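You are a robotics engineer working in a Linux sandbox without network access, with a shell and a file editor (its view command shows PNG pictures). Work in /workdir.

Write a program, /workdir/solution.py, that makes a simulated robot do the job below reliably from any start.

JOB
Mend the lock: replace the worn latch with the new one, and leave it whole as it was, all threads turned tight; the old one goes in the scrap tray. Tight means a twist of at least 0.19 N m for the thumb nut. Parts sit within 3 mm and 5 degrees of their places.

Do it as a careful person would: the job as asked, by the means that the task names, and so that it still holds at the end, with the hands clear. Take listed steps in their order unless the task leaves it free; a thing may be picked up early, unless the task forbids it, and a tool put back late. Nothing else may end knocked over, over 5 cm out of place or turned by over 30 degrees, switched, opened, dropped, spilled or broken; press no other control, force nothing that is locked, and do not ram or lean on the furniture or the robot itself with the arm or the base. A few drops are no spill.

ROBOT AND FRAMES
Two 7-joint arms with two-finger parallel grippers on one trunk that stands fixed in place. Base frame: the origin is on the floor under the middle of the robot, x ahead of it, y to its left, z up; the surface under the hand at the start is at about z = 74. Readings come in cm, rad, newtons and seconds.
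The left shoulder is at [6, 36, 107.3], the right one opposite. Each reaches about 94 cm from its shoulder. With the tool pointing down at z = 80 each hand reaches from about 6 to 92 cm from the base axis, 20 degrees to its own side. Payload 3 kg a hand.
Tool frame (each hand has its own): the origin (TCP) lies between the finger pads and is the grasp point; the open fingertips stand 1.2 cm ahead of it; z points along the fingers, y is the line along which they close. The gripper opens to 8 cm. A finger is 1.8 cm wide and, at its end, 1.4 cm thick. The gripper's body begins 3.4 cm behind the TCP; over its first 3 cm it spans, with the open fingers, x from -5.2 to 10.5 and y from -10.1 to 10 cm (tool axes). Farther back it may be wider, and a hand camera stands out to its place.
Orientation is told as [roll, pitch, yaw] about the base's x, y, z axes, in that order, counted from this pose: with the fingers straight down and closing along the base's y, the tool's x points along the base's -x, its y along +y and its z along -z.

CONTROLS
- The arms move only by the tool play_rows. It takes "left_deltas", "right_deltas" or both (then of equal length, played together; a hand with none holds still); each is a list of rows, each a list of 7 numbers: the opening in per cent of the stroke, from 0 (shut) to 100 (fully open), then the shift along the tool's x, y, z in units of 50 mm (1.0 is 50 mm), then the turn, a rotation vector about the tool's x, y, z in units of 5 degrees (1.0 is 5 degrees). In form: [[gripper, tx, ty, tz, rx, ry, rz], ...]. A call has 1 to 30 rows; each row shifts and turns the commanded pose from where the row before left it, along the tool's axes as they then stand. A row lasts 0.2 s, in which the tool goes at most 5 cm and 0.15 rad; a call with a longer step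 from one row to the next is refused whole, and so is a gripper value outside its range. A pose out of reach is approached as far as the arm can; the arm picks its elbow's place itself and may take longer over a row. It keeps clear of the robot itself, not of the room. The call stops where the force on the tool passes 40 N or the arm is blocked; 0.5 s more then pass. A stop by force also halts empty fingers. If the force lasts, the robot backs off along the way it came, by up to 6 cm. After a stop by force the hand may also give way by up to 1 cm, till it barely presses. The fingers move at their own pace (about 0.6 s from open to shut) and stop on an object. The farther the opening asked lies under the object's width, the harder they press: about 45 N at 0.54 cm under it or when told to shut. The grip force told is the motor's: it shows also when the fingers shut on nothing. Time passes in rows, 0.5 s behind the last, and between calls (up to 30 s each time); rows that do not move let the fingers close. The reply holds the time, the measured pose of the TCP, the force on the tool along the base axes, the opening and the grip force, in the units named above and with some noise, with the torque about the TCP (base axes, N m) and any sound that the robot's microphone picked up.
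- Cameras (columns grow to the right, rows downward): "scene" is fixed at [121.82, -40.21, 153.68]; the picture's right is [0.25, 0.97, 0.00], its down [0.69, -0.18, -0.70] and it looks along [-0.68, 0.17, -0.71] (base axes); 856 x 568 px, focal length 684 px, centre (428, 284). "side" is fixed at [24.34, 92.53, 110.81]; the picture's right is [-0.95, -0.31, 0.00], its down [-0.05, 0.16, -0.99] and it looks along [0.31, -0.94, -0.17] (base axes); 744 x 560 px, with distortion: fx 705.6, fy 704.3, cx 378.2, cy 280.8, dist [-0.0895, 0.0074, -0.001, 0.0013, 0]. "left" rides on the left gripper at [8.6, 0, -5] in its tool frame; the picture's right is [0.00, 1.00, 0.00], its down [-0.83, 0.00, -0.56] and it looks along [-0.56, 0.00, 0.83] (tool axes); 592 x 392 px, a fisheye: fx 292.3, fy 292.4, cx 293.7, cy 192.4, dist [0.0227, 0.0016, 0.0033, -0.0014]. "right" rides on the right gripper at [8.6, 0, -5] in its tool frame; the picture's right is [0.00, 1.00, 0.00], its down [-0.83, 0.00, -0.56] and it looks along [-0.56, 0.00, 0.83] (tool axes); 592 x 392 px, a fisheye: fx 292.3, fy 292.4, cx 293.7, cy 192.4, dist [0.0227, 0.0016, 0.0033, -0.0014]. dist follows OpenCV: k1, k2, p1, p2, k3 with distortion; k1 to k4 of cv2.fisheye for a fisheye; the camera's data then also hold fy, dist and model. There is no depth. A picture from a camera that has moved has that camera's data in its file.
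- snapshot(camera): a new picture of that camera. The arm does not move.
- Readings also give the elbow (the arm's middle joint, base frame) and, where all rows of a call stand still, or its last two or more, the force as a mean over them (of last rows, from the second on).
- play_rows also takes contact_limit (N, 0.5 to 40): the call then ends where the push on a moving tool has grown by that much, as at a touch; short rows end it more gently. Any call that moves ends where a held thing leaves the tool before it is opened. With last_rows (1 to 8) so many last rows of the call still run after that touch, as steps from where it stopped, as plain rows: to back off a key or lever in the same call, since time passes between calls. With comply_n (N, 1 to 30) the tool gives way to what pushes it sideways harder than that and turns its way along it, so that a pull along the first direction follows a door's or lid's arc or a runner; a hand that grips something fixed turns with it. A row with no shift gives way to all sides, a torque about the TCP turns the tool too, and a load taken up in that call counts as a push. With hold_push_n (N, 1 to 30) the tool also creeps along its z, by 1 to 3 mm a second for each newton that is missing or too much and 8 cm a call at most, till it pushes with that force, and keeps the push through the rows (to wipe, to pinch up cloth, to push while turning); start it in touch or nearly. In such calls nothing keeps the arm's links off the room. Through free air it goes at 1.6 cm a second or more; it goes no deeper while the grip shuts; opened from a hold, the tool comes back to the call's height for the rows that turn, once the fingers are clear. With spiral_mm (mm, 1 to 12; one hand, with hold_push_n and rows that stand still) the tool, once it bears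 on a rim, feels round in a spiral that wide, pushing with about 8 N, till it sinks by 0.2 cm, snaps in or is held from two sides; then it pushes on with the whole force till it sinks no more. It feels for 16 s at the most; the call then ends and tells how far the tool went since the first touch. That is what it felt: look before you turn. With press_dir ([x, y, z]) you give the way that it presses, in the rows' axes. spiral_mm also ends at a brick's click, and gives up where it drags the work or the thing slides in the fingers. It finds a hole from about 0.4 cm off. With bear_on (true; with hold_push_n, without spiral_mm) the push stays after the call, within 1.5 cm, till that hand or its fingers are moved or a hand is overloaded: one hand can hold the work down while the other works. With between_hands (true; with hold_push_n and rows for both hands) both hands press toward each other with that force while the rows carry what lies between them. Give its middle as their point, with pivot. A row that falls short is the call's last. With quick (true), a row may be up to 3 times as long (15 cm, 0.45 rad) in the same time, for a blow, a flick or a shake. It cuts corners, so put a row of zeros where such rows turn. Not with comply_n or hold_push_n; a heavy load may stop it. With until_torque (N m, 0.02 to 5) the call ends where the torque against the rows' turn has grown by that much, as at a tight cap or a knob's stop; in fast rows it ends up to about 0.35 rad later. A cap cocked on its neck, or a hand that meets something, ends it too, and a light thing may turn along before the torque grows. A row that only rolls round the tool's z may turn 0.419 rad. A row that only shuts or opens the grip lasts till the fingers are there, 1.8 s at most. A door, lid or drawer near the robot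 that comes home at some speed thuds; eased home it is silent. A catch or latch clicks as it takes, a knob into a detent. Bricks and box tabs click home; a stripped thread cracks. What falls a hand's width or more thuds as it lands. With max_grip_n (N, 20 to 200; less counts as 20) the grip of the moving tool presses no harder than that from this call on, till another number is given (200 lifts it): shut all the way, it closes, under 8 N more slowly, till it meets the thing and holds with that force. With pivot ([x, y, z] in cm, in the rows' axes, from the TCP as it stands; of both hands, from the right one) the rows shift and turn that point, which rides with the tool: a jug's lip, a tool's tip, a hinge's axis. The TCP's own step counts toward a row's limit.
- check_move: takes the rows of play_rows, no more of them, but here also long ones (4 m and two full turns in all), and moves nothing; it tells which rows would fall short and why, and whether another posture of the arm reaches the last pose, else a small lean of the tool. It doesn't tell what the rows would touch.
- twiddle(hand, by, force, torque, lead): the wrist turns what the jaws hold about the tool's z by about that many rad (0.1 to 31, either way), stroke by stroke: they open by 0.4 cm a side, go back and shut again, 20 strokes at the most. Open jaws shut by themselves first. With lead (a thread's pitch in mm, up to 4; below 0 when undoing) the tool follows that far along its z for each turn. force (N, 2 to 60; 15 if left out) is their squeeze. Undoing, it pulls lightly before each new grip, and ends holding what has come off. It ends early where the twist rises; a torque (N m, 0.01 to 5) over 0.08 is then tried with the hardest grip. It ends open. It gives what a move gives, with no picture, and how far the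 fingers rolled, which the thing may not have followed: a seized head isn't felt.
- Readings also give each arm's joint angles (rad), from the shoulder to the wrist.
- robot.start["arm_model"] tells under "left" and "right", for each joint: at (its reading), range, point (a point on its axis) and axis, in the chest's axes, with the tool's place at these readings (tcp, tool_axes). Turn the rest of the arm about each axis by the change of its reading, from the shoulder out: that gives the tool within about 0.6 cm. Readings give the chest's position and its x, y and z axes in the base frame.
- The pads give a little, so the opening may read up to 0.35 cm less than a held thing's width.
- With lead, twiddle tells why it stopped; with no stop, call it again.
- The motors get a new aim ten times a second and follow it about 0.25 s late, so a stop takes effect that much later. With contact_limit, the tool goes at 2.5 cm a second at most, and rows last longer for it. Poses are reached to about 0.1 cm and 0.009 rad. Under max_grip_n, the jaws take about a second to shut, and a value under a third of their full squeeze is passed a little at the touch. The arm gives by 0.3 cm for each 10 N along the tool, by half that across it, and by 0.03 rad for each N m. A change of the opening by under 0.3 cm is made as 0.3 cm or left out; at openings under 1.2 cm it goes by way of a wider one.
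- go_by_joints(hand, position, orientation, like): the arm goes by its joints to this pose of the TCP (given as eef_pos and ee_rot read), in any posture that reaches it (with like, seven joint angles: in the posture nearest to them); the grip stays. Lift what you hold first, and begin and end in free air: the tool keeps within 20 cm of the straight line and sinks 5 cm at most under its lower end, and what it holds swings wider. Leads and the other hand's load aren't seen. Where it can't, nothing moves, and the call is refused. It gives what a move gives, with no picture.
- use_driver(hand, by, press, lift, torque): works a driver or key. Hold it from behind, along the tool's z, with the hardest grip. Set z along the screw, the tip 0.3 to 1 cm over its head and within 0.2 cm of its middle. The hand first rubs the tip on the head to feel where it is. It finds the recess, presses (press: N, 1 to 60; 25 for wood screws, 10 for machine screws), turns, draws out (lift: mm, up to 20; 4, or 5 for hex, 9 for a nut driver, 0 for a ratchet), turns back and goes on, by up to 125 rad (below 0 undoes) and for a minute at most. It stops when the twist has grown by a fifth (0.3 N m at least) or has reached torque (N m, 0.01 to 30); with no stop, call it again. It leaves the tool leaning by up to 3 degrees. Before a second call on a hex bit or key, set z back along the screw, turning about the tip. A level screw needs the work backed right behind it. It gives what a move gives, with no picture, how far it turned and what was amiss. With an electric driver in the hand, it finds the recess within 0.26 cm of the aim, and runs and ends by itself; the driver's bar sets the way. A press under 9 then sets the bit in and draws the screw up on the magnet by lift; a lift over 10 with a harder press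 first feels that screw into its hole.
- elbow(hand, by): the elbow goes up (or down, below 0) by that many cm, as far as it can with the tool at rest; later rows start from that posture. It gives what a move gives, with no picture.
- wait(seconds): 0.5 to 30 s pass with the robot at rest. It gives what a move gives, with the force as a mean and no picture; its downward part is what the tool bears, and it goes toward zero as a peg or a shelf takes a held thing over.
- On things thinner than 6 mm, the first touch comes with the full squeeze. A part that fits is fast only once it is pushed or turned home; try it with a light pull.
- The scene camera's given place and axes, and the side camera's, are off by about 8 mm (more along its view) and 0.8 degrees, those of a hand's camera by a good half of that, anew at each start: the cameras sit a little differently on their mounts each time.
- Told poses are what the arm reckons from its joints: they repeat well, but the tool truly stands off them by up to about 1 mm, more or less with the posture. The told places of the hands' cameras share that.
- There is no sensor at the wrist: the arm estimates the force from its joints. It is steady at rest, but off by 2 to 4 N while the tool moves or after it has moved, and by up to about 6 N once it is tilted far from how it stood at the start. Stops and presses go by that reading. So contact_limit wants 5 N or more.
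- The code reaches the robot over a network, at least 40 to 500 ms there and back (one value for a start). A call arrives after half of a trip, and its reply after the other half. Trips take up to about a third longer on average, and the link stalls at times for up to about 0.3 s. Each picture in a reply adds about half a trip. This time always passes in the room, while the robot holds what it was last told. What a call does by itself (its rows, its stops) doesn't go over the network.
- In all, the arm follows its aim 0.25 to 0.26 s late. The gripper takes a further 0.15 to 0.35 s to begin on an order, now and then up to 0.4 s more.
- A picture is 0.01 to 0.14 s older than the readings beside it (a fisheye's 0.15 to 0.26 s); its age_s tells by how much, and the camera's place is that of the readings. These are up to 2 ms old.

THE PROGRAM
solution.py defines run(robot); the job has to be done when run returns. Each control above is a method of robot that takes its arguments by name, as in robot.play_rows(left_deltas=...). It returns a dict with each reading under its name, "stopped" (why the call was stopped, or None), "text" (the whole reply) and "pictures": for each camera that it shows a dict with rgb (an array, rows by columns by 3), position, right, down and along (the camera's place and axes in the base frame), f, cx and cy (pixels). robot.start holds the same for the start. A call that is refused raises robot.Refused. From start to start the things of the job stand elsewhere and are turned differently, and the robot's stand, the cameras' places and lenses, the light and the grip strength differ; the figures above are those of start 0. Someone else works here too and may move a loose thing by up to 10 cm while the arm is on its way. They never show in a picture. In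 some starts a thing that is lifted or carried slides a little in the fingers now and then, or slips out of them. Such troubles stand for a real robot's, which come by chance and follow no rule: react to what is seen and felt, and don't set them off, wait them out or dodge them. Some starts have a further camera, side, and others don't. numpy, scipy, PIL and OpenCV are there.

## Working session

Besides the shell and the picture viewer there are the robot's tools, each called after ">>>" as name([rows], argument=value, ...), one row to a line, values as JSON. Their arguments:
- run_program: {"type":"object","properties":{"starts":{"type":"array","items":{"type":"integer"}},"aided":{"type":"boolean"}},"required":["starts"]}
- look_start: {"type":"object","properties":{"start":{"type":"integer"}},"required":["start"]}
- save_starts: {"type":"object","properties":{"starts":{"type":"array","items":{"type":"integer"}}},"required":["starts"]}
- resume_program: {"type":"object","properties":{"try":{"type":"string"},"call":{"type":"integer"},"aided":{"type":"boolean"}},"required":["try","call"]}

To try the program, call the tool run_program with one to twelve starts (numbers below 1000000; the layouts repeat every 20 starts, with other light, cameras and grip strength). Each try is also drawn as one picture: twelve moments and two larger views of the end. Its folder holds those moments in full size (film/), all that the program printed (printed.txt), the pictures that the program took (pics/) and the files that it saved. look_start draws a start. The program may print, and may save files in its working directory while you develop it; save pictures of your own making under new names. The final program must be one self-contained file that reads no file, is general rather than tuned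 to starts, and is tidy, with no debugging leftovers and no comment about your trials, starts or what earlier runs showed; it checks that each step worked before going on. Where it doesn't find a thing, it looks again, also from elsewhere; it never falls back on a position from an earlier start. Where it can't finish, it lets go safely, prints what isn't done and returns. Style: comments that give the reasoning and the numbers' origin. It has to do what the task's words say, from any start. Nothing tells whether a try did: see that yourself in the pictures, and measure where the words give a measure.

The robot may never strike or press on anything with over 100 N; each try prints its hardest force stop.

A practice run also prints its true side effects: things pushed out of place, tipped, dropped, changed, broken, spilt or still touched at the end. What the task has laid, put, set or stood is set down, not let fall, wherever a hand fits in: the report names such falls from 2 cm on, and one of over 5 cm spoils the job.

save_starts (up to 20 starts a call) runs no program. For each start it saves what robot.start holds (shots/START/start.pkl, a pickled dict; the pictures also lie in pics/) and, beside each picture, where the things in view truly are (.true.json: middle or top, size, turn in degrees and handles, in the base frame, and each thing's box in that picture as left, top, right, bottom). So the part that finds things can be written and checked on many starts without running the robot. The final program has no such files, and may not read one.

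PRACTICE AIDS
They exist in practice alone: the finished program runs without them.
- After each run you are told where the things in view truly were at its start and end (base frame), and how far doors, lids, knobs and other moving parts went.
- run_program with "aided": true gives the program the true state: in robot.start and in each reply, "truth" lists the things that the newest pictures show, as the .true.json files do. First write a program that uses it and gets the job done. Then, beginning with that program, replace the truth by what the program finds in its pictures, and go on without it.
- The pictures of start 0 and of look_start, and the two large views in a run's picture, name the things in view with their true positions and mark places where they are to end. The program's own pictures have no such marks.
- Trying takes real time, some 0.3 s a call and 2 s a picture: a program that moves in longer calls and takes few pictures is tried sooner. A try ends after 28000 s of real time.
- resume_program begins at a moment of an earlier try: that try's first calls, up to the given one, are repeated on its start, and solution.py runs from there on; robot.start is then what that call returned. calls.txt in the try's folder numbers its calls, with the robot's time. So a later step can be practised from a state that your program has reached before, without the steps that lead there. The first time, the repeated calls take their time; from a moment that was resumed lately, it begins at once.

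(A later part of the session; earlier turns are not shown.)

```bash
cd /workdir && cat src/p0_doc.py src/p1_geometry.py src/p3_hand.py
```

```text
"""Mends a rim lock: thumb nuts and cover off, worn latch into the scrap tray, new latch in,
cover and nuts on again.

Seeing.  Only the hand cameras are used. Each part has a model of prisms. A colour pattern
finds it roughly, and fitting the model's edges to the pictures gives its pose to about 1 mm.
The lock, which stands fixed, also serves to calibrate the cameras' mounts.

Moving.  The right hand does the fine work. The left helps where a part lies beyond its reach,
and parts pass between them by way of the table. Every approach to a part ends by touch.

Checking.  Each step begins by finding its part anew, wherever it lies, and ends only once its
result has been seen or felt. So a part that has been moved or has slipped out of the fingers
simply leads to another round of the same step.
"""
import copy
import itertools

import cv2
import numpy as np
from numpy.linalg import inv, norm
from scipy.ndimage import distance_transform_edt, gaussian_filter1d, map_coordinates, maximum_filter1d
from scipy.spatial import ConvexHull
from scipy.spatial.transform import Rotation

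# ---------------------------------------------------------------------------
# Poses: 4x4 matrices, in cm and rad
# ---------------------------------------------------------------------------

TABLE = 74.0                        # height of the table top, as told
DOWN = np.diag([-1.0, 1.0, -1.0])   # the tool's axes at roll = pitch = yaw = 0


def pose(position=(0, 0, 0), axes=np.eye(3)):
    T = np.eye(4)
    T[:3, :3], T[:3, 3] = axes, position
    return T


def screw(x=0, y=0, z=0, rx=0, ry=0, rz=0):
    """The pose made of a shift and a rotation vector."""
    return pose((x, y, z), Rotation.from_rotvec([rx, ry, rz]).as_matrix())


def put(T, points):
    return np.asarray(points, float) @ T[:3, :3].T + T[:3, 3]


def raised(T, height):
    return screw(z=height) @ T


def backed(tool, distance):
    return tool @ screw(z=-distance)


def about(point, T):
    """The motion T, made about a point instead of the origin."""
    return pose(point) @ T @ inv(pose(point))


def tilt(T):
    return np.arccos(np.clip(T[2, 2], -1, 1))


def heading(T):
    """The yaw of a thing's y axis, which stays level when a latch rolls over."""
    return np.arctan2(-T[0, 1], T[1, 1])


def wrap(angle):
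    return (angle + np.pi) % (2 * np.pi) - np.pi


def gap(A, B):
    """Distance and angle between two poses."""
    D = inv(A) @ B
    return norm(D[:3, 3]), Rotation.from_matrix(D[:3, :3]).magnitude()


def tool_pose(position, yaw, lean=(0, 0)):
    """Fingers down, turned by yaw, then tipped by a level rotation vector."""
    turn = Rotation.from_rotvec([*lean, 0]) * Rotation.from_rotvec([0, 0, yaw])
    return pose(position, turn.as_matrix() @ DOWN)


def attitude(T):
    """Yaw and lean of a tool pose: the inverse of tool_pose."""
    turn = Rotation.from_matrix(T[:3, :3] @ DOWN)
    yaw = wrap(2 * np.arctan2(*turn.as_quat()[2:]))
    return yaw, (turn * Rotation.from_rotvec([0, 0, -yaw])).as_rotvec()[:2]


def ramp(x, zero, one):
    return np.clip((x - zero) / (one - zero), 0, 1)


# ---------------------------------------------------------------------------
# Shapes
# ---------------------------------------------------------------------------

def rect(x0, x1, y0, y1):
    return np.array([[x0, y0], [x1, y0], [x1, y1], [x0, y1]], float)


def box(half_x, half_y):
    return rect(-half_x, half_x, -half_y, half_y)


def oval(centre, a, b=None, corners=24):
    t = np.arange(corners) * 2 * np.pi / corners
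    return np.c_[a * np.cos(t), (b or a) * np.sin(t)] + centre


def grid(*ticks):
    return np.array(list(itertools.product(*ticks)), float)


def along(outline, spacing, least=1):
    """Evenly spread points on a closed outline, and the side that each lies on."""
    points, sides = [], []
    for i, (a, b) in enumerate(zip(outline, np.roll(outline, -1, 0))):
        count = max(least, int(norm(b - a) / spacing))
        points += [a + (b - a) * (k + 0.5) / count for k in range(count)]
        sides += [i] * count
    return np.array(points), np.array(sides)


class Prism:
    """A convex, counter-clockwise outline drawn up from z0 to z1.

    `edges` names those that show in pictures: t the top rim, b the bottom rim, and, only
    where they bound the silhouette, T the top rim and V the uprights. With z0 = z1 it
    is a mark on a surface and hides nothing.
    """

    def __init__(self, outline, z0, z1, edges="tbV"):
        self.outline, self.z0, self.z1 = np.asarray(outline, float), z0, z1
        a, up = self.outline, np.array([0.0, 0.0, 1.0])
        run = np.roll(a, -1, 0) - a
        run = np.c_[run / norm(run, axis=1)[:, None], np.zeros(len(a))]
        out = np.cross(run, up)
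        self.normals = np.vstack([out, up, -up])
        self.offsets = np.r_[(out[:, :2] * a).sum(1), z1, -z0]
        self.corners = np.array([[*xy, z] for xy in a for z in (z0, z1)])
        # One row a sample: place, direction, the normals of the two faces that meet
        # there, and whether it counts only as silhouette.
        rows = []
        for p, i in zip(*along(a, 0.3, least=6 if len(a) < 8 else 1)):   # short ends count too
            if "t" in edges.lower():
                rows.append([*p, z1, *run[i], *up, *(out[i] if z1 > z0 else up), "T" in edges])
            if "b" in edges:
                rows.append([*p, z0, *run[i], *-up, *out[i], False])
        if "V" in edges:
            for i, z in itertools.product(range(len(a)), np.arange(z0 + 0.15, z1 - 0.05, 0.3)):
                rows.append([*a[i], z, *up, *out[i], *out[i - 1], True])
        self.samples = np.array(rows, float).reshape(-1, 13)

    def grown(self, margin):
        """A copy that hides a little more all round."""
        larger = copy.copy(self)
        larger.offsets = self.offsets + margin
        return larger

    def hides(self, eye, points):
        """Which sight lines from the eye to the points pass through the body."""
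        if self.z1 == self.z0:
            return np.zeros(len(points), bool)
        rays = points - eye
        slope = rays @ self.normals.T
        with np.errstate(divide="ignore", invalid="ignore"):
            cut = (self.offsets - self.normals @ eye) / slope
        enter = np.where(slope < 0, cut, 0).max(1)
        leave = np.where(slope > 0, cut, 1).min(1)
        return (leave - enter) * norm(rays, axis=1) > 0.03


class Shape:
    """A rigid thing: its prisms, and a pattern by which a picture is searched for it.

    The pattern lists (colour, height, points): places that should have that colour. Its
    first entry lies inside the thing, and so holds however the thing is turned.
    `tumbles` are turns from which a fit finds any way in which it can come to lie.
    """

    def __init__(self, prisms, pattern=(), tumbles=()):
        self.prisms, self.pattern = prisms, pattern
        self.samples = np.vstack([p.samples for p in prisms])
        self.corners = np.vstack([p.corners for p in prisms])
        self.centre = (self.corners.min(0) + self.corners.max(0)) / 2
        self.tumbles = [about(self.centre, turn) for turn in (screw(), *tumbles)]

    def underside(self, T):
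        return put(T, self.corners)[:, 2].min()

    def resting(self, T, level):
        return raised(T, level - self.underside(T))

    def edges_seen_from(self, eye):
        S = self.samples
        first, second = (((eye - S[:, :3]) * S[:, k:k + 3]).sum(1) > 0 for k in (6, 9))
        S = S[np.where(S[:, 12] > 0, first != second, first | second)]
        for prism in self.prisms:
            S = S[~prism.hides(eye, S[:, :3])]
        return S[:, :3], S[:, 3:6]


# The sizes below are the parts' own, measured in close pictures. The lock's frame lies
# on the table under the middle of its case, with y toward the latch's head.
CASE = box(5.17, 7.47)
CASE_TOP, COVER_TOP = 4.0, 4.3
STUDS = ((-0.4, 3.37), (-3.8, -6.02))
STUD_TOP = 5.5
BOSS, KEYHOLE = (-0.09, -2.24), (-3.3, 0.37)
LATCH_SEAT = screw(2.2, 3.2, 2.2)
NUT_HEIGHT, NUT_RIM, PITCH = 1.8, 1.24, 0.1   # NUT_RIM: the height of its rim's middle


def cover_fittings(z):
    """The keyhole plate and the knob's boss on a cover whose top lies at z."""
    return [Prism(oval(KEYHOLE, 1.52, 1.03), z, z, "t"),
            Prism(oval(BOSS, 1.81), z, z + 0.1, "t"),
            Prism(oval(BOSS, 1.3), z, z + 1.7, ""),
            Prism(oval(BOSS, 1.48), z + 1.35, z + 1.55, "T"),
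            Prism(oval(BOSS, 0.86), z + 1.7, z + 1.7, "t")]


def nut_prisms(centre, z):
    """A thumb nut that stands at z: hub, knurled rim, top face, and both ends of its hole."""
    top = z + NUT_HEIGHT
    return [Prism(oval(centre, 0.83), z, z + 0.72, "bV"),
            Prism(oval(centre, 1.26), z + 0.72, top - 0.05, "TbV"),
            Prism(oval(centre, 1.22), top - 0.05, top, "t"),
            Prism(oval(centre, 0.31, corners=10), top, top, "t"),
            Prism(oval(centre, 0.29, corners=10), z, z, "b")]


def latch_shape(colour, on_head):
    """A latch lies along y, its bevelled head toward +y; head and stem share a flat underside."""
    around = [grid((-1.6, 1.6), (-5, -3, -1)), grid((-2.4, 2.4), (2, 4))]
    return Shape(
        [Prism([[-0.98, 1.53], [0.98, 1.53], [0.98, 4.11], [-0.6, 5.5], [-0.98, 5.5]], 0, 1.62),
         Prism(rect(-0.49, 0.49, -5.5, 1.53), 0, 1.11)],
        [(colour, 0.7, np.vstack([grid([0], np.arange(-5, 1)), *on_head])),
         ("not " + colour, 0.7, np.vstack(around)),
         ("not " + colour, 0.7, grid((-0.5, 0.5), (-6.7, 6.7)))],
        [screw(rz=flip) @ screw(rx=pitch) @ screw(ry=roll * np.pi / 2)
         for flip in (0, np.pi) for pitch in (0, 0.25, -0.25) for roll in range(4)][1:])


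BLOCK = Prism(box(7.0, 10.5), 0, 1.7, "TbV")
PLAIN_COVER = np.array([[3, -5], [3.5, 0], [3.5, 5], [1.5, -6], [0, 6.5], [-3.8, 5.5], [-3.8, -2.7]])
STUD_PRISMS = [Prism(oval(stud, 0.3, corners=8), CASE_TOP, STUD_TOP, "") for stud in STUDS]
CLOSED_LOCK = Shape([BLOCK, Prism(CASE, 1.7, COVER_TOP, "TbV"), *cover_fittings(COVER_TOP), *STUD_PRISMS])
WHOLE_LOCK = Shape(
    [*CLOSED_LOCK.prisms, *nut_prisms(STUDS[0], COVER_TOP), *nut_prisms(STUDS[1], COVER_TOP)],
    [("yellow", 1.7, along(box(6.3, 9.5), 4)[0]),
     ("pale", COVER_TOP, PLAIN_COVER),
     ("yellow", 5.0, np.array([*STUDS, BOSS, KEYHOLE])),
     ("table", 0, along(box(9.5, 14), 6)[0])])
OPEN_LOCK = Shape([BLOCK, Prism(CASE, 1.7, CASE_TOP, "TbV"), *STUD_PRISMS])
COVER = Shape(
    [Prism(CASE, 0, 0.3, "Tb"), *cover_fittings(0.3),
     *(Prism(oval(stud, 0.35, corners=10), 0.3, 0.3, "t") for stud in STUDS)],
    [("pale", 0.3, np.vstack([PLAIN_COVER, along(box(4.6, 6.9), 4)[0]])),
     ("yellow", 0.3, grid((-1, 0, 1), (-0.7, 0.7)) + KEYHOLE),
     ("yellow", 1.0, oval(BOSS, 1.25, corners=6))],
    [screw(rx=x, ry=y) for x, y in oval((0, 0), 0.22, corners=6)])
NUT = Shape(
    nut_prisms((0, 0), 0),
    [("brass", 1.0, oval((0, 0), 0.8, corners=8)),
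     ("not brass", 1.0, oval((0, 0), 2.3, corners=12))],
    [screw(rx=np.pi), *(screw(rx=x, ry=y) for x, y in oval((0, 0), 1.35, corners=10))])
NEW_LATCH = latch_shape("brass", [grid((-0.6, 0.6), (2, 3, 4))])
WORN_LATCH = latch_shape("rust", [grid([0], (3.8, 4.4))])   # crud hides most of its head
REST_TOP = 1.15
REST = Shape(
    [Prism(rect(-5.95, 5.95, 4.8, 6), 0, REST_TOP), Prism(rect(-5.95, 5.95, -6, -4.8), 0, REST_TOP),
     Prism(box(0.35, 4.8), 0, 0.7, "Tb")],
    [("yellow", 0.7, grid((-5.3, -3, 0, 3, 5.3), (-5.4, 5.4))),
     ("yellow", 0.4, grid([0], (-3, 0, 3))),
     ("table", 0, np.vstack([grid((-4, 4), (-2.5, 0, 2.5, -8, 8)), grid((-7.5, 7.5), (-5.4, 5.4))]))])
TRAY_INSIDE, TRAY_FLOOR, TRAY_TOP = (4.5, 7.0), 0.4, 3.0
TRAY = Shape(
    [Prism(box(4.75, 7.36), 0, 0.4, "b"), Prism(box(4.87, 7.36), 2.7, TRAY_TOP, "T")],
    [("red", 2.5, np.vstack([along(box(4.2, 6.7), 2.5)[0], grid((-2, 2), (-3, 3))])),
     ("not red", 2.5, along(box(6.3, 8.8), 2.5)[0])])


def walls(inner, outer, top):
    (a, b), (A, B) = inner, outer
    return [Prism(rect(*sides), 0, top)
            for sides in ((-A, -a, -B, B), (a, A, -B, B), (-A, A, -B, -b), (-A, A, b, B))]


# Fingers have to reach into the tray and the lock, so these are also known from within.
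TRAY_SOLIDS = [Prism(box(*TRAY_INSIDE), 0, TRAY_FLOOR), *walls(TRAY_INSIDE, (4.87, 7.36), TRAY_TOP)]
LOCK_SOLIDS = [
    BLOCK, Prism(CASE, 0, LATCH_SEAT[2, 3]), *walls((4.85, 7.1), CASE[2], CASE_TOP), *STUD_PRISMS,
    *(Prism(oval(stud, 0.55, corners=12), 0, CASE_TOP) for stud in STUDS),   # the studs' pillars
    *(Prism(rect(x, x + 0.34, -0.15, 0.6), 0, 3.4) for x in (1.28, 2.78)),   # the latch's guides
    Prism(rect(1.7, 3.4, -2.7, -2.35), 0, 3.4),                              # its spring plate
    Prism(oval(BOSS, 1.05, corners=12), 0, 4.4),                             # the knob's follower
    Prism(rect(-3.8, -1.35, 4, 7.4), 0, 3.8),                                # the deadbolt
    Prism(rect(-4.2, -1.8, -2.3, 4), 0, 3.3)]                                # its lever


# ---------------------------------------------------------------------------
# Moving a hand
# ---------------------------------------------------------------------------

class Trouble(Exception):
    """An attempt went wrong; the step may be tried again."""


class Stuck(Exception):
    """The job cannot go on."""


STROKE = 8.0             # the jaws' full opening
FINGERTIP = 1.26         # from the TCP to the finger ends
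TOUCH = 6                # N: clear of the 2 to 4 N by which the force reading wanders
WRIST = (-3.55, 1.9)     # the last joint's range, less a margin
ARM_SPAN = 71.3          # shoulder to wrist: 71.9 cm by the arm model, less a margin
ARM_FOLD = 22.5          # the same with the elbow fully bent: 21.3 cm, and a margin
WRIST_OFFSET = (8.8, 20.7)   # the wrist lies this far inward of the tool's axis and behind the TCP
FAR_LEAN = 0.5           # the tool may lean this much for a place that it can't reach upright
ROOMY, SNUG = 1.5, 0.7   # how much wider than a thing the jaws open round it
# Points on the underside of the gripper's body and camera, which form a cross by the description.
BODY = np.vstack([grid(np.linspace(-3.3, 3.3, 4), np.linspace(-10.1, 10.1, 11), [-3.4]),
                  grid(np.linspace(-5.2, 11.5, 9), np.linspace(-3, 3, 4), [-3.4])])
# Points on a finger's end and on its thicker root, from the pad outward.
FINGER = np.vstack([grid(np.linspace(-0.9, 0.9, 7), np.linspace(0, 1.4, 5), [FINGERTIP]),
                    grid((-0.9, 0.9), [2.4], [-1.5])])


def fingers(opening):
    finger = FINGER + (0, opening / 2, 0)
    return np.vstack([finger, finger * (1, -1, 1)])


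class Hand:
    """One arm and its gripper. `latest` is the newest reply, shared by both hands."""

    def __init__(self, robot, side, latest):
        self.robot, self.side, self.latest = robot, side, latest
        self.camera = Camera()
        self.sign = 1 if side == "right" else -1
        self.shoulder = np.add(latest["chest position"], latest["arm_model"][side]["point"][0])
        self.parking = tool_pose((40, -50 * self.sign, 106), 0)
        self.stations = [tool_pose((x, -18 * self.sign, 106), 0) for x in (40, 64)]
        self.aloft = tool_pose((68, -25 * self.sign, 108), 0)
        self.first_joints = list(latest[side + "_joint angles"])
        self.opening = STROKE
        self.holds = None
        self.fell_short = False

    @property
    def pose(self):
        turn = Rotation.from_euler("xyz", self.latest[self.side + "_ee_rot"])
        return pose(self.latest[self.side + "_eef_pos"], turn.as_matrix() @ DOWN)

    @property
    def width(self):
        return self.latest[self.side + "_grip_width"]

    # -- what the arm can reach --

    def bearing(self, position):
        return np.arctan2(position[1] - self.shoulder[1], position[0] - self.shoulder[0])

    def wrist(self, T):
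        """The last joint's angle at a pose: the tool's yaw counted from the arm's plane."""
        middle = np.mean(WRIST)
        return middle + wrap(self.sign * (self.bearing(T[:3, 3]) - attitude(T)[0]) - middle)

    def at_wrist(self, position, angle):
        """The upright tool pose at which the last joint has this angle."""
        return tool_pose(position, self.bearing(position) - self.sign * angle)

    def arm(self, T):
        """How far out the wrist is from the shoulder at a pose, and how far in a straight line."""
        axis, b = T[:3, 2], self.bearing(T[:3, 3])
        outward = np.array([np.cos(b), np.sin(b), 0])
        outward -= axis * (outward @ axis)
        to_wrist = T[:3, 3] - WRIST_OFFSET[0] * outward / norm(outward) - WRIST_OFFSET[1] * axis - self.shoulder
        return norm(to_wrist[:2]), norm(to_wrist)

    def strain(self, T):
        """0 for an easy pose, 1 or 2 near a limit, infinite beyond one."""
        angle, (out, span) = self.wrist(T), self.arm(T)
        if span > ARM_SPAN or out < ARM_FOLD or not WRIST[0] < angle < WRIST[1] or norm(attitude(T)[1]) > 0.8:
            return np.inf
        # Pointing far inward or sideways swings the elbow round and the forearm toward the table.
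        outward, sideways, _ = put(screw(rz=-self.bearing(T[:3, 3])), T[:3, 2])
        awkward = 6 * (max(0, -outward - 0.42) + max(0, abs(sideways) - 0.45))
        return awkward + max(ramp(min(angle - WRIST[0], WRIST[1] - angle), 0.6, 0),
                             2 * ramp(min(ARM_SPAN - span, out - ARM_FOLD), 4, 0))

    def leaned(self, T, most):
        """The pose tipped outward, as little as brings it within reach, with the fingers no lower."""
        b = self.bearing(T[:3, 3])
        for angle in np.arange(0, most + 1e-6, 0.03):
            tipped = about(T[:3, 3], screw(rx=angle * np.sin(b), ry=-angle * np.cos(b))) @ T
            if self.arm(tipped)[1] <= ARM_SPAN - 1:
                break
        tips = fingers(1 + SNUG)   # as on a latch's stem
        return raised(tipped, put(T, tips)[:, 2].min() - put(tipped, tips)[:, 2].min())

    def within_reach(self, T, margin=0):
        """The pose, shifted toward the shoulder or away from it until the arm can take it."""
        b = self.bearing(T[:3, 3])
        while self.arm(T)[1] > ARM_SPAN - margin:
            T = screw(-0.5 * np.cos(b), -0.5 * np.sin(b)) @ T
        while self.arm(T)[0] < ARM_FOLD + margin:
            T = screw(0.5 * np.cos(b), 0.5 * np.sin(b)) @ T
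        return T

    # -- motion --

    def path(self, start, end, step):
        """Poses from start to end. Yaw is unwound, so that the wrist stays in its range."""
        a, b = (np.r_[T[:3, 3], self.bearing(T[:3, 3]) - self.sign * self.wrist(T), attitude(T)[1]]
                for T in (start, end))
        count = int(max(norm((b - a)[:3]) / step, norm((b - a)[3:]) / 0.14)) + 1
        return [tool_pose(c[:3], c[3], c[4:]) for c in np.linspace(a, b, count + 1)]

    def row(self, shift=(0, 0, 0), turn=(0, 0, 0)):
        """A row in play_rows' units, from a shift in cm and a turn in rad."""
        return [100 * self.opening / STROKE, *(float(x) / 5 for x in shift),
                *(float(x) / 5 for x in np.degrees(turn))]

    def rows_through(self, targets, step):
        rows = []
        for start, end in zip([self.pose, *targets], targets):
            path = self.path(start, end, step)
            steps = [inv(A) @ B for A, B in zip(path, path[1:])]
            rows += [self.row(D[:3, 3], Rotation.from_matrix(D[:3, :3]).as_rotvec()) for D in steps]
        return rows

    def rows_rolling(self, angle, per_row, shift=(0, 0, 0)):
        """Rows that roll about the tool's z while it shifts along its present axes."""
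        count = int(np.ceil(abs(angle) / per_row))
        return [self.row(put(screw(rz=-angle * k / count), shift) / count, (0, 0, angle / count))
                for k in range(count)]

    def call(self, control, **arguments):
        try:
            self.latest.update(control(**arguments))
        except self.robot.Refused as refusal:
            raise Trouble(f"the robot refused a move ({refusal})") from refusal

    def play(self, rows, **options):
        """Plays rows; tells why they were stopped, or None."""
        for first in range(0, len(rows), 30):
            self.call(self.robot.play_rows, **{self.side + "_deltas": rows[first:first + 30]}, **options)
            dbg_play(self, rows[first:first + 30], options)  #DBG
            if self.holds and self.width < 0.3:
                thing, self.holds = self.holds, None
                thing.pose = self.pose @ thing.grip
                raise Trouble(f"the {thing.name} slipped out of the fingers")
            if self.latest["stopped"]:
                return self.latest["stopped"]
        return None

    def move(self, *targets, step=4.5, pause=0):
        """Goes through free air."""
        stopped = self.play(self.rows_through(targets, step) + [self.row()] * pause)
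        if stopped:
            raise Trouble(f"the {self.side} hand was stopped on its way ({stopped})")
        if gap(self.pose, targets[-1])[0] > 1:
            self.fell_short = True
            raise Trouble(f"the {self.side} hand did not get where it was sent")

    def settle(self, target):
        """A move ends up to 1 mm off; repeating what is missing about halves that."""
        for _ in range(3):
            self.move(target, step=2)
            shift, turn = gap(self.pose, target)
            if shift < 0.07 and turn < 0.007:
                break

    def feel(self, target, limit=TOUCH):
        """Creeps to the target until a touch; tells how far short of it the tool stays.

        At 1 cm/s the stop's delay of 0.25 s adds less than 10 N. A stop counts only
        when a second try gets no farther, since the force reading is noisy.
        """
        short = np.inf
        for _ in range(5):
            stopped = self.play(self.rows_through([target], 0.2), contact_limit=limit)
            before, short = short, gap(self.pose, target)[0]
            if not stopped or short < 0.1 or before - short < 0.1:
                break
        return short

    def lift(self, height):
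        """Lifts gently; tells whether the load came free."""
        return not self.play(self.rows_through([raised(self.pose, height)], 0.4), contact_limit=20)

    def mind_posture(self):
        """Rows let the elbow drift out of the arm's plane, toward what stands beside the robot.
        They can also wind the shoulder or the wrist half round, up against its limit."""
        elbow = np.subtract(self.latest[self.side + "_elbow"], self.shoulder)
        if abs(put(screw(rz=-self.bearing(self.pose[:3, 3])), elbow)[1]) > 18:   # about 45 degrees
            self.call(self.robot.elbow, hand=self.side, by=25)
            dbg('ELBOW', self.side, elbow + self.shoulder, '->', self.latest[self.side + "_elbow"], self.latest[self.side + "_joint angles"], self.latest["stopped"])  #DBG
        if self.fell_short or (abs(self.latest[self.side + "_joint angles"][2]) > np.pi / 2 and not self.holds):
            self.unwind()

    def unwind(self):
        """Takes the arm back to its first posture by its joints. The tool may stray and sink on
        that way, so rows first bring it high over the open table, as far as they still can."""
        self.fell_short = False
        for T in (self.within_reach(raised(self.pose, self.aloft[2, 3] - self.pose[2, 3])), self.aloft):
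            if self.play(self.rows_through([T], 2.5)) or gap(self.pose, T)[0] > 1:
                break
        dbg('UNWINDING', self.side, self.latest[self.side + "_eef_pos"], self.latest[self.side + "_joint angles"])  #DBG
        self.call(self.robot.go_by_joints, hand=self.side, position=self.aloft[:3, 3].tolist(),
                  orientation=[0, 0, 0], like=self.first_joints)
        dbg('UNWOUND', self.latest["time_s"], self.side, self.latest[self.side + "_eef_pos"], self.latest[self.side + "_joint angles"], self.latest["stopped"])  #DBG

    def jaws(self, opening):
        self.opening = opening
        self.play([self.row()])

    def look(self, *targets, step=4.5):
        """A picture, after a pause: a fisheye's is up to 0.26 s older than the readings."""
        self.move(*(targets or [self.pose]), step=step, pause=2)
        reply = self.robot.snapshot(camera=self.side)
        dbg_look(self, reply)  #DBG
        return View(self.camera, reply["pictures"][self.side], self.pose, self.width)
```

```bash
cd /workdir && cat src/p2_vision.py src/p4_bench.py
```

```text
# ---------------------------------------------------------------------------
# Seeing with the hand cameras
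# ---------------------------------------------------------------------------

# A hand camera's nominal pose in its tool's frame, from the robot's description.
NOMINAL_MOUNT = pose((8.6, 0, -5), np.array([[0, -0.8266, -0.5628], [1, 0, 0], [0, -0.5628, 0.8266]]))

UNSEEN = 0.6   # a colour out of sight: a half hidden thing is still tried, a blank is not


class Camera:
    """What is learnt about one hand's camera: its true mount and its colour of the table."""

    def __init__(self):
        self.mount = NOMINAL_MOUNT
        self.table_colour = None
        self.calibrated = False


class View:
    """One picture, with the tool's pose and the jaws' opening when it was taken."""

    def __init__(self, camera, picture, tool, width):
        self.camera, self.picture, self.tool = camera, picture, tool
        rgb = np.asarray(picture["rgb"], np.float32)
        # The square root evens out the contrast of edges between dark and bright parts.
        self.image = cv2.GaussianBlur(np.sqrt(rgb / 255), (0, 0), 0.7)
        self.colours = self._classify(cv2.GaussianBlur(rgb, (0, 0), 0.8))
        # What the hand itself hides: pads, fingers and body, each a little too large.
        hand = [Prism(box(3.6, 10.5), -12, -3.2, "")]
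        for side in (-1, 1):
            pad = sorted(side * (width / 2 + np.array([-0.15, 1.8])))
            finger = sorted(side * (width / 2 + np.array([0, 3.5])))
            hand += [Prism(rect(-1.2, 1.2, *pad), -1.1, 1.4, ""),
                     Prism(rect(-1.6, 1.6, *finger), -5, -0.6, "")]
        self.screens = [(np.eye(4), hand)]   # pose in the tool's frame, and prisms

    def _classify(self, rgb):
        """Soft colour classes. Log ratios to the table's colour cancel cast and shade."""
        logs = np.log(rgb + 6)
        if self.camera.table_colour is None:
            # A camera's first picture is an overview, whose upper half is mostly table.
            h, w = logs.shape[:2]
            self.camera.table_colour = np.median(logs[:h // 2, w // 6:-w // 6], (0, 1))
        r, g, b = np.moveaxis(logs - self.camera.table_colour, 2, 0)
        warmth = r - b   # about 0.35 for paper and black lacquer, over 1 for wood and brass
        redness = r + b - 2 * g   # about -0.7 for brass, -0.25 for wood, 0 for rust, 0.6 for the tray
        glare = ramp(rgb[..., 1], 238, 250)   # brass that mirrors a lamp turns white
        red = ramp(redness, 0.25, 0.5) * ramp(warmth, 0.45, 0.8)
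        yellow = np.maximum(ramp(warmth, 0.45, 0.8), glare) * (1 - red)
        table = ramp(warmth, 0.3, 0.1) * ramp(g, -1.1, -0.8) * (1 - glare)
        # Brass fades toward white well before the glare is full.
        brass = np.maximum(ramp(redness, -0.3, -0.45), ramp(rgb[..., 0], 235, 250))
        colours = {"table": table, "yellow": yellow, "red": red,
                   "bright": ramp(rgb[..., 1], 185, 205) * ramp(g, 0.15, 0.3),
                   "brass": yellow * brass,
                   "rust": yellow * ramp(redness, -0.2, -0.1) * (1 - brass),
                   "pale": np.clip(1 - table - yellow - red, 0, 1)}
        return {**colours, **{"not " + name: 1 - share for name, share in colours.items()}}

    @property
    def eye(self):
        return self.tool @ self.camera.mount

    def project(self, points):
        """Pixels of points given in the camera's frame (OpenCV's fisheye model)."""
        p = self.picture
        radius = np.hypot(points[:, 0], points[:, 1]) + 1e-12
        angle = np.arctan2(radius, points[:, 2])
        scale = angle * np.polyval([*p["dist"][::-1], 1], angle ** 2) / radius
        return points[:, :2] * scale[:, None] * (p["f"], p["fy"]) + (p["cx"], p["cy"])

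    def shows(self, points):
        """Which points of the camera's frame lie in the picture and clear of the hand."""
        size = np.array(self.image.shape[1::-1])
        off = self.project(points) - size / 2
        # The lens's circle cuts off the picture's corners.
        seen = (abs(off) < size / 2 - 5).all(1) & (norm(off, axis=1) < 0.53 * size[0])
        for place, prisms in self.screens:
            eye = inv(place) @ self.camera.mount
            for prism in prisms:
                seen[seen] = ~prism.hides(eye[:3, 3], put(eye, points[seen]))
        return seen

    def colour_at(self, colour, points, unseen=UNSEEN):
        points = put(inv(self.eye), points)
        values = map_coordinates(self.colours[colour], self.project(points).T[::-1], order=1)
        return np.where(self.shows(points), values, unseen).astype(np.float32)

    def plan(self, colour, xs, ys, z, unseen=UNSEEN):
        """A colour class as a map from above, for things at the height z."""
        x, y = np.meshgrid(xs, ys, indexing="ij")
        return self.colour_at(colour, np.c_[x.ravel(), y.ravel(), np.full(x.size, z)], unseen).reshape(x.shape)

    def resemblance(self, shape, T):
        """How far the shape's inside has its colour at a pose, from 0 to 1. Whatever is bright
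        may be brass, since a dark exposure dims the glare to what a shiny table also has."""
        colour, z, points = shape.pattern[0]
        points = put(T, np.c_[points, np.full(len(points), z)])
        glare = self.colour_at("bright", points) if colour == "brass" else 0
        return np.maximum(self.colour_at(colour, points), glare).mean()

    def edge_offsets(self, pixels, normals, reach):
        """How far along each normal the likeliest edge lies, in pixels, and its strength."""
        steps = np.arange(-reach - 2, reach + 2.01, 0.5)
        line = pixels[:, None] + normals[:, None] * steps[:, None]
        aside = normals[:, None, ::-1] * (-1.5, 1.5)   # three parallel lines tame the grain
        profile = sum(np.stack([map_coordinates(self.image[..., c], (q[..., 1], q[..., 0]),
                                                order=1, mode="nearest") for c in range(3)], -1)
                      for q in (line - aside, line, line + aside)) / 3
        slope = 2 * norm(gaussian_filter1d(profile, 1.2, axis=1, order=1), axis=2)
        mid, near = slope[:, 1:-1], steps[1:-1]
        peak = (mid >= slope[:, :-2]) & (mid > slope[:, 2:]) & (abs(near) <= reach)
        merit = np.sqrt(mid) * peak * np.exp(-0.5 * (near / (0.7 * reach)) ** 2)
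        k = merit.argmax(1) + 1
        a, b, c = (slope[np.arange(len(k)), k + j] for j in (-1, 0, 1))
        offsets = steps[k] + 0.5 * np.clip(0.5 * (a - c) / (a - 2 * b + c - 1e-9), -1, 1)
        return offsets, b * peak.any(1)


def spot(views, shape, level, centre, radius, most):
    """Rough upright poses at which the shape's pattern fits on a level, the best first."""
    cell = max(0.25, radius / 130)
    n = int(radius / cell)
    rim = int(max(norm(p, axis=1).max() for _, _, p in shape.pattern) / cell) + 1
    ticks = cell * np.arange(-n - rim, n + rim + 1)
    xs, ys = centre[0] + ticks, centre[1] + ticks
    maps = [np.mean([view.plan(colour, xs, ys, level + z) for view in views], 0)
            for colour, z, _ in shape.pattern]
    best, best_yaw = np.zeros((2, 2 * n + 1, 2 * n + 1), np.float32)
    for yaw in np.radians(np.arange(0, 1 if shape is NUT else 360, 6)):
        turn = screw(rz=yaw)[:2, :2]
        score = 1
        for plan, (_, _, points) in zip(maps, shape.pattern):
            cells = np.rint(points @ turn.T / cell).astype(int) + rim
            score = score * sum(plan[i:i + 2 * n + 1, j:j + 2 * n + 1] for i, j in cells) / len(cells)
        best_yaw[score > best] = yaw
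        best = np.maximum(best, score)
    found = []
    while len(found) < most and best.max() > 0.3:
        i, j = np.unravel_index(best.argmax(), best.shape)
        found.append((best[i, j], screw(xs[i + rim], ys[j + rim], level, rz=best_yaw[i, j])))
        cv2.circle(best, (int(j), int(i)), int(0.6 * rim), 0, -1)
    return found


# How far a guess may be off along x, y, z and about these axes.
PINNED = (0.1, 0.1, 0.04, 0.003, 0.003, 0.008)
ON_A_LEVEL = (1, 1, 0.04, 0.003, 0.003, 0.2)
ANYHOW = (1, 1, 1, 0.2, 0.2, 0.2)
# How far edges are sought in each round of a fit, in pixels.
NEAR = (8, 5, 3, 2, 2)
WIDE = (16, 12, *NEAR)
WIDEST = (20, *WIDE)


def fit(views, shape, guess, spread, reaches, frame=None, calibrate=False):
    """The pose at which the shape's edges lie on those of the pictures, and its support:
    the share of the visible edge samples that have a clear edge within a pixel.

    The spread refers to `frame`, or else to the base's axes at the shape's centre.
    With `calibrate` the camera's mount is solved for as well, and each view may be off
    by a fraction of a millimetre, as told poses are.
    """
    if frame is None:
        frame = pose(put(guess, shape.centre))
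    in_frame = inv(frame) @ guess
    sigma = np.array(spread, float)
    if calibrate:
        sigma = np.r_[sigma, [0.6] * 3, [0.012] * 3, [0.03] * 3 * len(views)]
    x = np.zeros(len(sigma))

    def to_cameras(x):
        eyes = [view.eye for view in views]
        if calibrate:
            eyes = [pose(shift) @ eye @ screw(*x[6:12])
                    for eye, shift in zip(eyes, x[12:].reshape(-1, 3))]
        return [inv(eye) @ frame @ screw(*x[:6]) @ in_frame for eye in eyes]

    def residuals(x):
        return np.concatenate([((view.project(put(T, points)) - edge) * normals).sum(1)
                               for view, T, (points, edge, normals) in zip(views, to_cameras(x), matches)])

    for reach in reaches:
        matches, strengths = [], []
        for view, T in zip(views, to_cameras(x)):
            points, runs = shape.edges_seen_from(inv(T)[:3, 3])
            seen = view.shows(put(T, points))
            points, runs = points[seen], runs[seen]
            pixels = view.project(put(T, points))
            run = view.project(put(T, points + 0.01 * runs)) - pixels
            normals = run[:, ::-1] * (1, -1) / (norm(run, axis=1)[:, None] + 1e-12)
            offsets, strength = view.edge_offsets(pixels, normals, reach)
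            matches.append((points, pixels + normals * offsets[:, None], normals))
            strengths.append(strength)
        trust = ramp(np.concatenate(strengths), 0.008, 0.038)   # the grain alone gives 0.008
        if len(trust) < 12:
            return guess, 0.0
        r0 = residuals(x)
        J = np.stack([residuals(x + step) - r0 for step in 1e-4 * np.eye(len(x))], 1) / 1e-4
        dx = np.zeros(len(x))
        for round_ in range(8):   # reweighted least squares, ever harder on stray matches
            r = r0 + J @ dx
            w = trust / 4 / (1 + (r / max(0.5, reach / 4)) ** 2) ** (1 if round_ < 3 else 2)
            dx -= np.linalg.solve(J.T @ (J * w[:, None]) + np.diag(sigma ** -2),
                                  J.T @ (w * r) + (x + dx) / sigma ** 2)
        x = x + dx
    support = np.mean((abs(residuals(x)) < 1) & (trust > 0.2))
    fit.last = (views, matches, to_cameras(x), (abs(residuals(x)) < 1) & (trust > 0.2), x)  #DBG
    if calibrate:
        camera = views[0].camera
        camera.mount = camera.mount @ screw(*x[6:12])
    return frame @ screw(*x[:6]) @ in_frame, support


# ---------------------------------------------------------------------------
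# The bench: what lies where, and where a hand has room
# ---------------------------------------------------------------------------

class Thing:
    """Something on the bench. `levels` are the heights over the table at which it can lie flat."""

    def __init__(self, name, shape, levels=(0,), grasps=(), handle=None, solids=None):
        self.name, self.shape, self.levels = name, shape, TABLE + np.array(levels)
        self.grasps, self.handle = grasps, handle   # tool poses in the thing's frame, the best first
        self.solids = solids or [prism for prism in shape.prisms if prism.z1 > prism.z0]
        self.pose = None                            # where it was last seen or put
        self.grip = None                            # its pose in the tool's frame while held
        self.grip_seen = False                      # whether the last picture bore that out

    @property
    def centre(self):
        return put(self.pose, self.shape.centre)

    @property
    def stance(self):
        """Its pose on a level at the origin, when it is laid down on the side that is lowest."""
        return screw()

    @property
    def squared(self):
        """Its pose once the jaws have closed on it."""
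        return self.pose

    def girth(self, grasp):
        """How wide it is between the jaws: all of it, unless it is taken by a handle."""
        return self.handle or np.ptp(self.shape.corners @ grasp[:3, 1])

    def flattened(self, T):
        """The pose with the same middle and heading that lies flat on the nearest level."""
        level, middle = min(self.levels, key=lambda level: abs(level - T[2, 3])), self.shape.centre
        return screw(*put(T, middle)[:2], level, rz=heading(T)) @ screw(*-middle[:2])

    def lies_flat(self, level):
        return tilt(self.pose) < 0.1 and abs(self.pose[2, 3] - TABLE - level) < 0.25


# A nut is taken by its rim, the cover by its boss. The fingertips stay 2 mm over the level
# that a thing lies on.
GRASP_HEIGHT = 1.45
NUT_WIDTH, BOSS_WIDTH = 2.5, 2.88
NUT_GRASPS = [tool_pose((0, 0, GRASP_HEIGHT), yaw) for yaw in np.arange(12) * np.pi / 6]
COVER_GRASPS = [tool_pose((*BOSS, 1.9), yaw) for yaw in (0, 0.6, -0.6, 1.6, -1.6, 2.4, -2.4, np.pi)]


def rolled(angle, height=0.55):
    """A roll of a latch about its length, by default about the middle of its stem."""
    return about((0, 0, height), screw(ry=angle))


class Latch(Thing):
    """A latch can lie on any of four sides. In its seat, the fingers fit only at y = -1.4,
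    between the guides and a stud. One that has fallen is taken wherever there is room."""

    def __init__(self, name, shape):
        quarters, across = np.arange(4) * np.pi / 2, (np.pi / 2, -np.pi / 2)
        on_stem = sorted(np.linspace(-4.4, 0.6, 26), key=lambda y: abs(y + 1.4))
        grasps = [rolled(angle, axis) @ tool_pose((0, y, z), yaw) for angle in quarters
                  for axis, y, z in [*((0.55, y, GRASP_HEIGHT) for y in on_stem), (0.81, 2.6, 1.9)]
                  for yaw in across]
        super().__init__(name, shape, (0, TRAY_FLOOR, LATCH_SEAT[2, 3]), grasps)
        self.stances = [rolled(angle) for angle in quarters]

    @property
    def stance(self):
        return min(self.stances, key=lambda stance: tilt(self.pose @ inv(stance)))

    @property
    def squared(self):
        T = self.pose @ inv(self.stance)
        return T @ rolled(np.arctan2(T[2, 0], T[2, 2])) @ self.stance

    def girth(self, grasp):
        head, stem = self.shape.prisms
        return np.ptp((head if grasp[1, 3] > 1.5 else stem).corners @ grasp[:3, 1])


class Relief:
    """The table and some convex bodies on it, each with the height of its highest corner."""

    def __init__(self, bodies):
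        bodies = [grid((-200, 200), (-200, 200), [TABLE]), *bodies]
        sides = [ConvexHull(corners[:, :2]).equations for corners in bodies]
        self.sides, self.firsts = np.vstack(sides), np.cumsum([0, *map(len, sides[:-1])])
        self.tops = np.array([corners[:, 2].max() for corners in bodies])

    def outside(self, points):
        """How far each point lies outside the outline of each body."""
        return np.maximum.reduceat(points[:, :2] @ self.sides[:, :2].T + self.sides[:, 2], self.firsts, 1)

    def heights(self, points, margin):
        return np.where(self.outside(points) < margin, self.tops, TABLE).max(1)

    def depth(self, points, margin):
        """How far the worst of the points lies under the bodies, widened by the margin."""
        return (self.heights(points, margin) - points[:, 2]).max()

    def clearance(self, points):
        """The level distance from the points to what stands over 2 mm higher than they."""
        return np.where(self.tops > points[:, 2:] + 0.2, self.outside(points), np.inf).min()

    def vacant(self, margin):
        """A map of where nothing lies within the margin."""
        return np.array([self.heights(grid([x], YS), margin) for x in XS]) == TABLE


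CELL = 0.5
XS, YS = np.arange(0, 120, CELL), np.arange(-80, 80, CELL)   # of the maps of the bench


def cells(points):
    index = np.rint((points[:, :2] - (XS[0], YS[0])) / CELL).astype(int)
    return tuple(np.clip(index, 0, (len(XS) - 1, len(YS) - 1)).T)


def disc(radius):
    return cv2.getStructuringElement(cv2.MORPH_ELLIPSE, (2 * round(radius / CELL) + 1,) * 2)


class Bench:
    def __init__(self):
        self.lock = Thing("lock", WHOLE_LOCK, solids=LOCK_SOLIDS)
        self.rest = Thing("cover rest", REST)
        self.tray = Thing("scrap tray", TRAY, solids=TRAY_SOLIDS)
        self.cover = Thing("cover", COVER, (0, REST_TOP, CASE_TOP), COVER_GRASPS, BOSS_WIDTH)
        self.nuts = [Thing("thumb nut", NUT, (0, COVER_TOP), NUT_GRASPS) for _ in STUDS]
        self.worn, self.new = Latch("worn latch", WORN_LATCH), Latch("new latch", NEW_LATCH)
        self.things = [self.lock, self.rest, self.tray, self.cover, *self.nuts, self.worn, self.new]
        self.bare = np.zeros((len(XS), len(YS)), bool)
        self.tall = np.zeros(self.bare.shape)

    def chart(self, views):
        """Maps the bare table. Whatever else is there and has no name, such as a standing
        leaflet, counts as tall and as 1.5 cm wider than it looks."""
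        table = np.max([view.plan("table", XS, YS, TABLE, unseen=-1) for view in views], 0)
        self.bare = table > 0.7
        other = (table >= 0) & ~self.bare & self.relief().vacant(1.7)
        other = cv2.morphologyEx(other.astype(np.uint8), cv2.MORPH_OPEN, disc(2))   # drops shadows
        self.tall = CELL * distance_transform_edt(cv2.dilate(other, disc(1.5)))

    def intrusion(self, points):
        """How far the worst of the points reaches into something tall, of up to 28 cm."""
        return (self.tall[cells(points)] * (points[:, 2] < TABLE + 28)).max()

    def relief(self, without=None):
        return Relief(put(thing.pose, solid.corners) for thing in self.things
                      if thing.pose is not None and thing is not without for solid in thing.solids)

    def free_places(self, thing, near, most=24):
        """Points of bare table with room for the thing and the fingers, the nearest first."""
        unnamed = cv2.morphologyEx((~self.bare).astype(np.uint8), cv2.MORPH_OPEN, disc(0.5))
        room = CELL * distance_transform_edt((unnamed == 0) & self.relief(thing).vacant(CELL / 2))
        points = grid(np.arange(38, 80, 3), np.arange(-55, 40, 3))
        room = room[cells(points)]
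        points = points[room > min(norm(thing.shape.corners[:, :2], axis=1).max() + 4, room.max() - 1)]
        return points[np.argsort(norm(points - near[:2], axis=1))[:most]]

    def is_clear(self, view, thing, T):
        """Whether the table is still bare where the thing is to lie; the map learns it if not."""
        ground = put(T, np.vstack([thing.shape.samples[:, :3], thing.shape.centre])) * (1, 1, 0) + (0, 0, TABLE)
        taken = view.colour_at("table", ground, unseen=1) < 0.3
        if taken.mean() > 0.1:
            self.bare &= view.plan("table", XS, YS, TABLE, unseen=1) > 0.3
        return taken.mean() <= 0.1

    # -- telling things in pictures --

    def is_lookalike(self, thing, T):
        """A nut is easily mistaken for its twin or for the cover's boss, which at a wrong
        depth seems to lie inside the lock."""
        if thing.shape is not NUT:
            return False
        centre = put(T, NUT.centre)
        known = [nut.centre for nut in self.nuts if nut is not thing and nut.pose is not None]
        known.append(put(self.cover.pose, (*BOSS, 1.2)))
        inside = (abs(put(inv(self.lock.pose), centre)) < (*CASE[2], COVER_TOP)).all()
        return inside or min(norm(centre - point) for point in known) < 1.8

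    def match(self, thing, views, guesses, spread, reaches=WIDE):
        """The best fit from any of the guesses, and its merit: edges and colour both count."""
        best, best_merit = None, 0
        for guess in guesses:
            T, support = fit(views, thing.shape, guess, spread, reaches)
            colour = np.mean([view.resemblance(thing.shape, T) for view in views])
            merit = support * ramp(colour, 0.2, 0.7)
            if merit > best_merit and thing.shape.underside(T) > TABLE - 0.4 and not self.is_lookalike(thing, T):
                best, best_merit = T, merit
        return best, best_merit

    def recognise(self, thing, view):
        """Whether one picture shows the thing where it should be; if so, its pose is refined."""
        T, merit = self.match(thing, [view], [thing.pose], ON_A_LEVEL)
        dbg('   recognise', thing.name, dp(T), merit)  #DBG
        # A tumbled thing's tilt is less sure, and a picture from a new side shows that.
        if merit < (0.45 if tilt(thing.pose) < 0.05 else 0.25) or gap(T, thing.pose)[0] > 1.5:
            return False
        thing.pose = T
        return True

    def examine(self, thing, views, expected):
        """The thing's pose by close pictures from two sides, wherever and however it has
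        fallen, or None. A right fit has a merit of about 0.85, a wrong one up to 0.6."""
        shape = thing.shape

        def best(*matches):
            return max(matches, key=lambda match: match[1])

        def flat_near(T):
            flat = thing.flattened(T)
            return best(*(self.match(thing, views, [flat], ON_A_LEVEL, reaches) for reaches in (NEAR, WIDE)))

        def tumbled_near(poses):
            return self.match(thing, views, [T @ turn for T in poses for turn in shape.tumbles], ANYHOW)

        T, merit = best(flat_near(expected), tumbled_near([expected]))
        dbg('   expected', thing.name, dp(T), merit)  #DBG
        if merit < 0.75:
            spots = [s for level in (np.arange(0, 5, 1.1) if thing.grasps else [0])
                     for s in spot(views, shape, TABLE + level, expected[:2, 3], 13, 3)]
            spots = [S for _, S in sorted(spots, key=lambda s: -s[0]) if not self.is_lookalike(thing, S)]
            T, merit = best((T, merit), tumbled_near(spots[:7]))
            if merit > 0.3:
                T, merit = best((T, merit), tumbled_near([T]), flat_near(T))
            dbg('   searched', thing.name, dp(T), merit)  #DBG
        if merit < 0.5:
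            return None
        # Lying flat on a known level is the likelier story, if it fits about as well.
        flat, flat_merit = flat_near(T)
        dbg('   flat', dp(flat), flat_merit)  #DBG
        return flat if flat_merit > merit - 0.07 and gap(flat, T)[1] < 0.2 else T

    def search(self, thing, views, centre=(60, 0), radius=45):
        """Places at which pictures from afar may show the thing, the likeliest first."""
        found = []
        for view in views:
            for score, S in spot([view], thing.shape, TABLE, centre, radius, 6):
                # A pattern hardly tells head from tail.
                T, merit = self.match(thing, [view], [S, S @ screw(rz=np.pi)], ON_A_LEVEL, NEAR)
                if merit > 0:
                    found.append((score * merit, T))
        return sorted(found, key=lambda pair: -pair[0])
```

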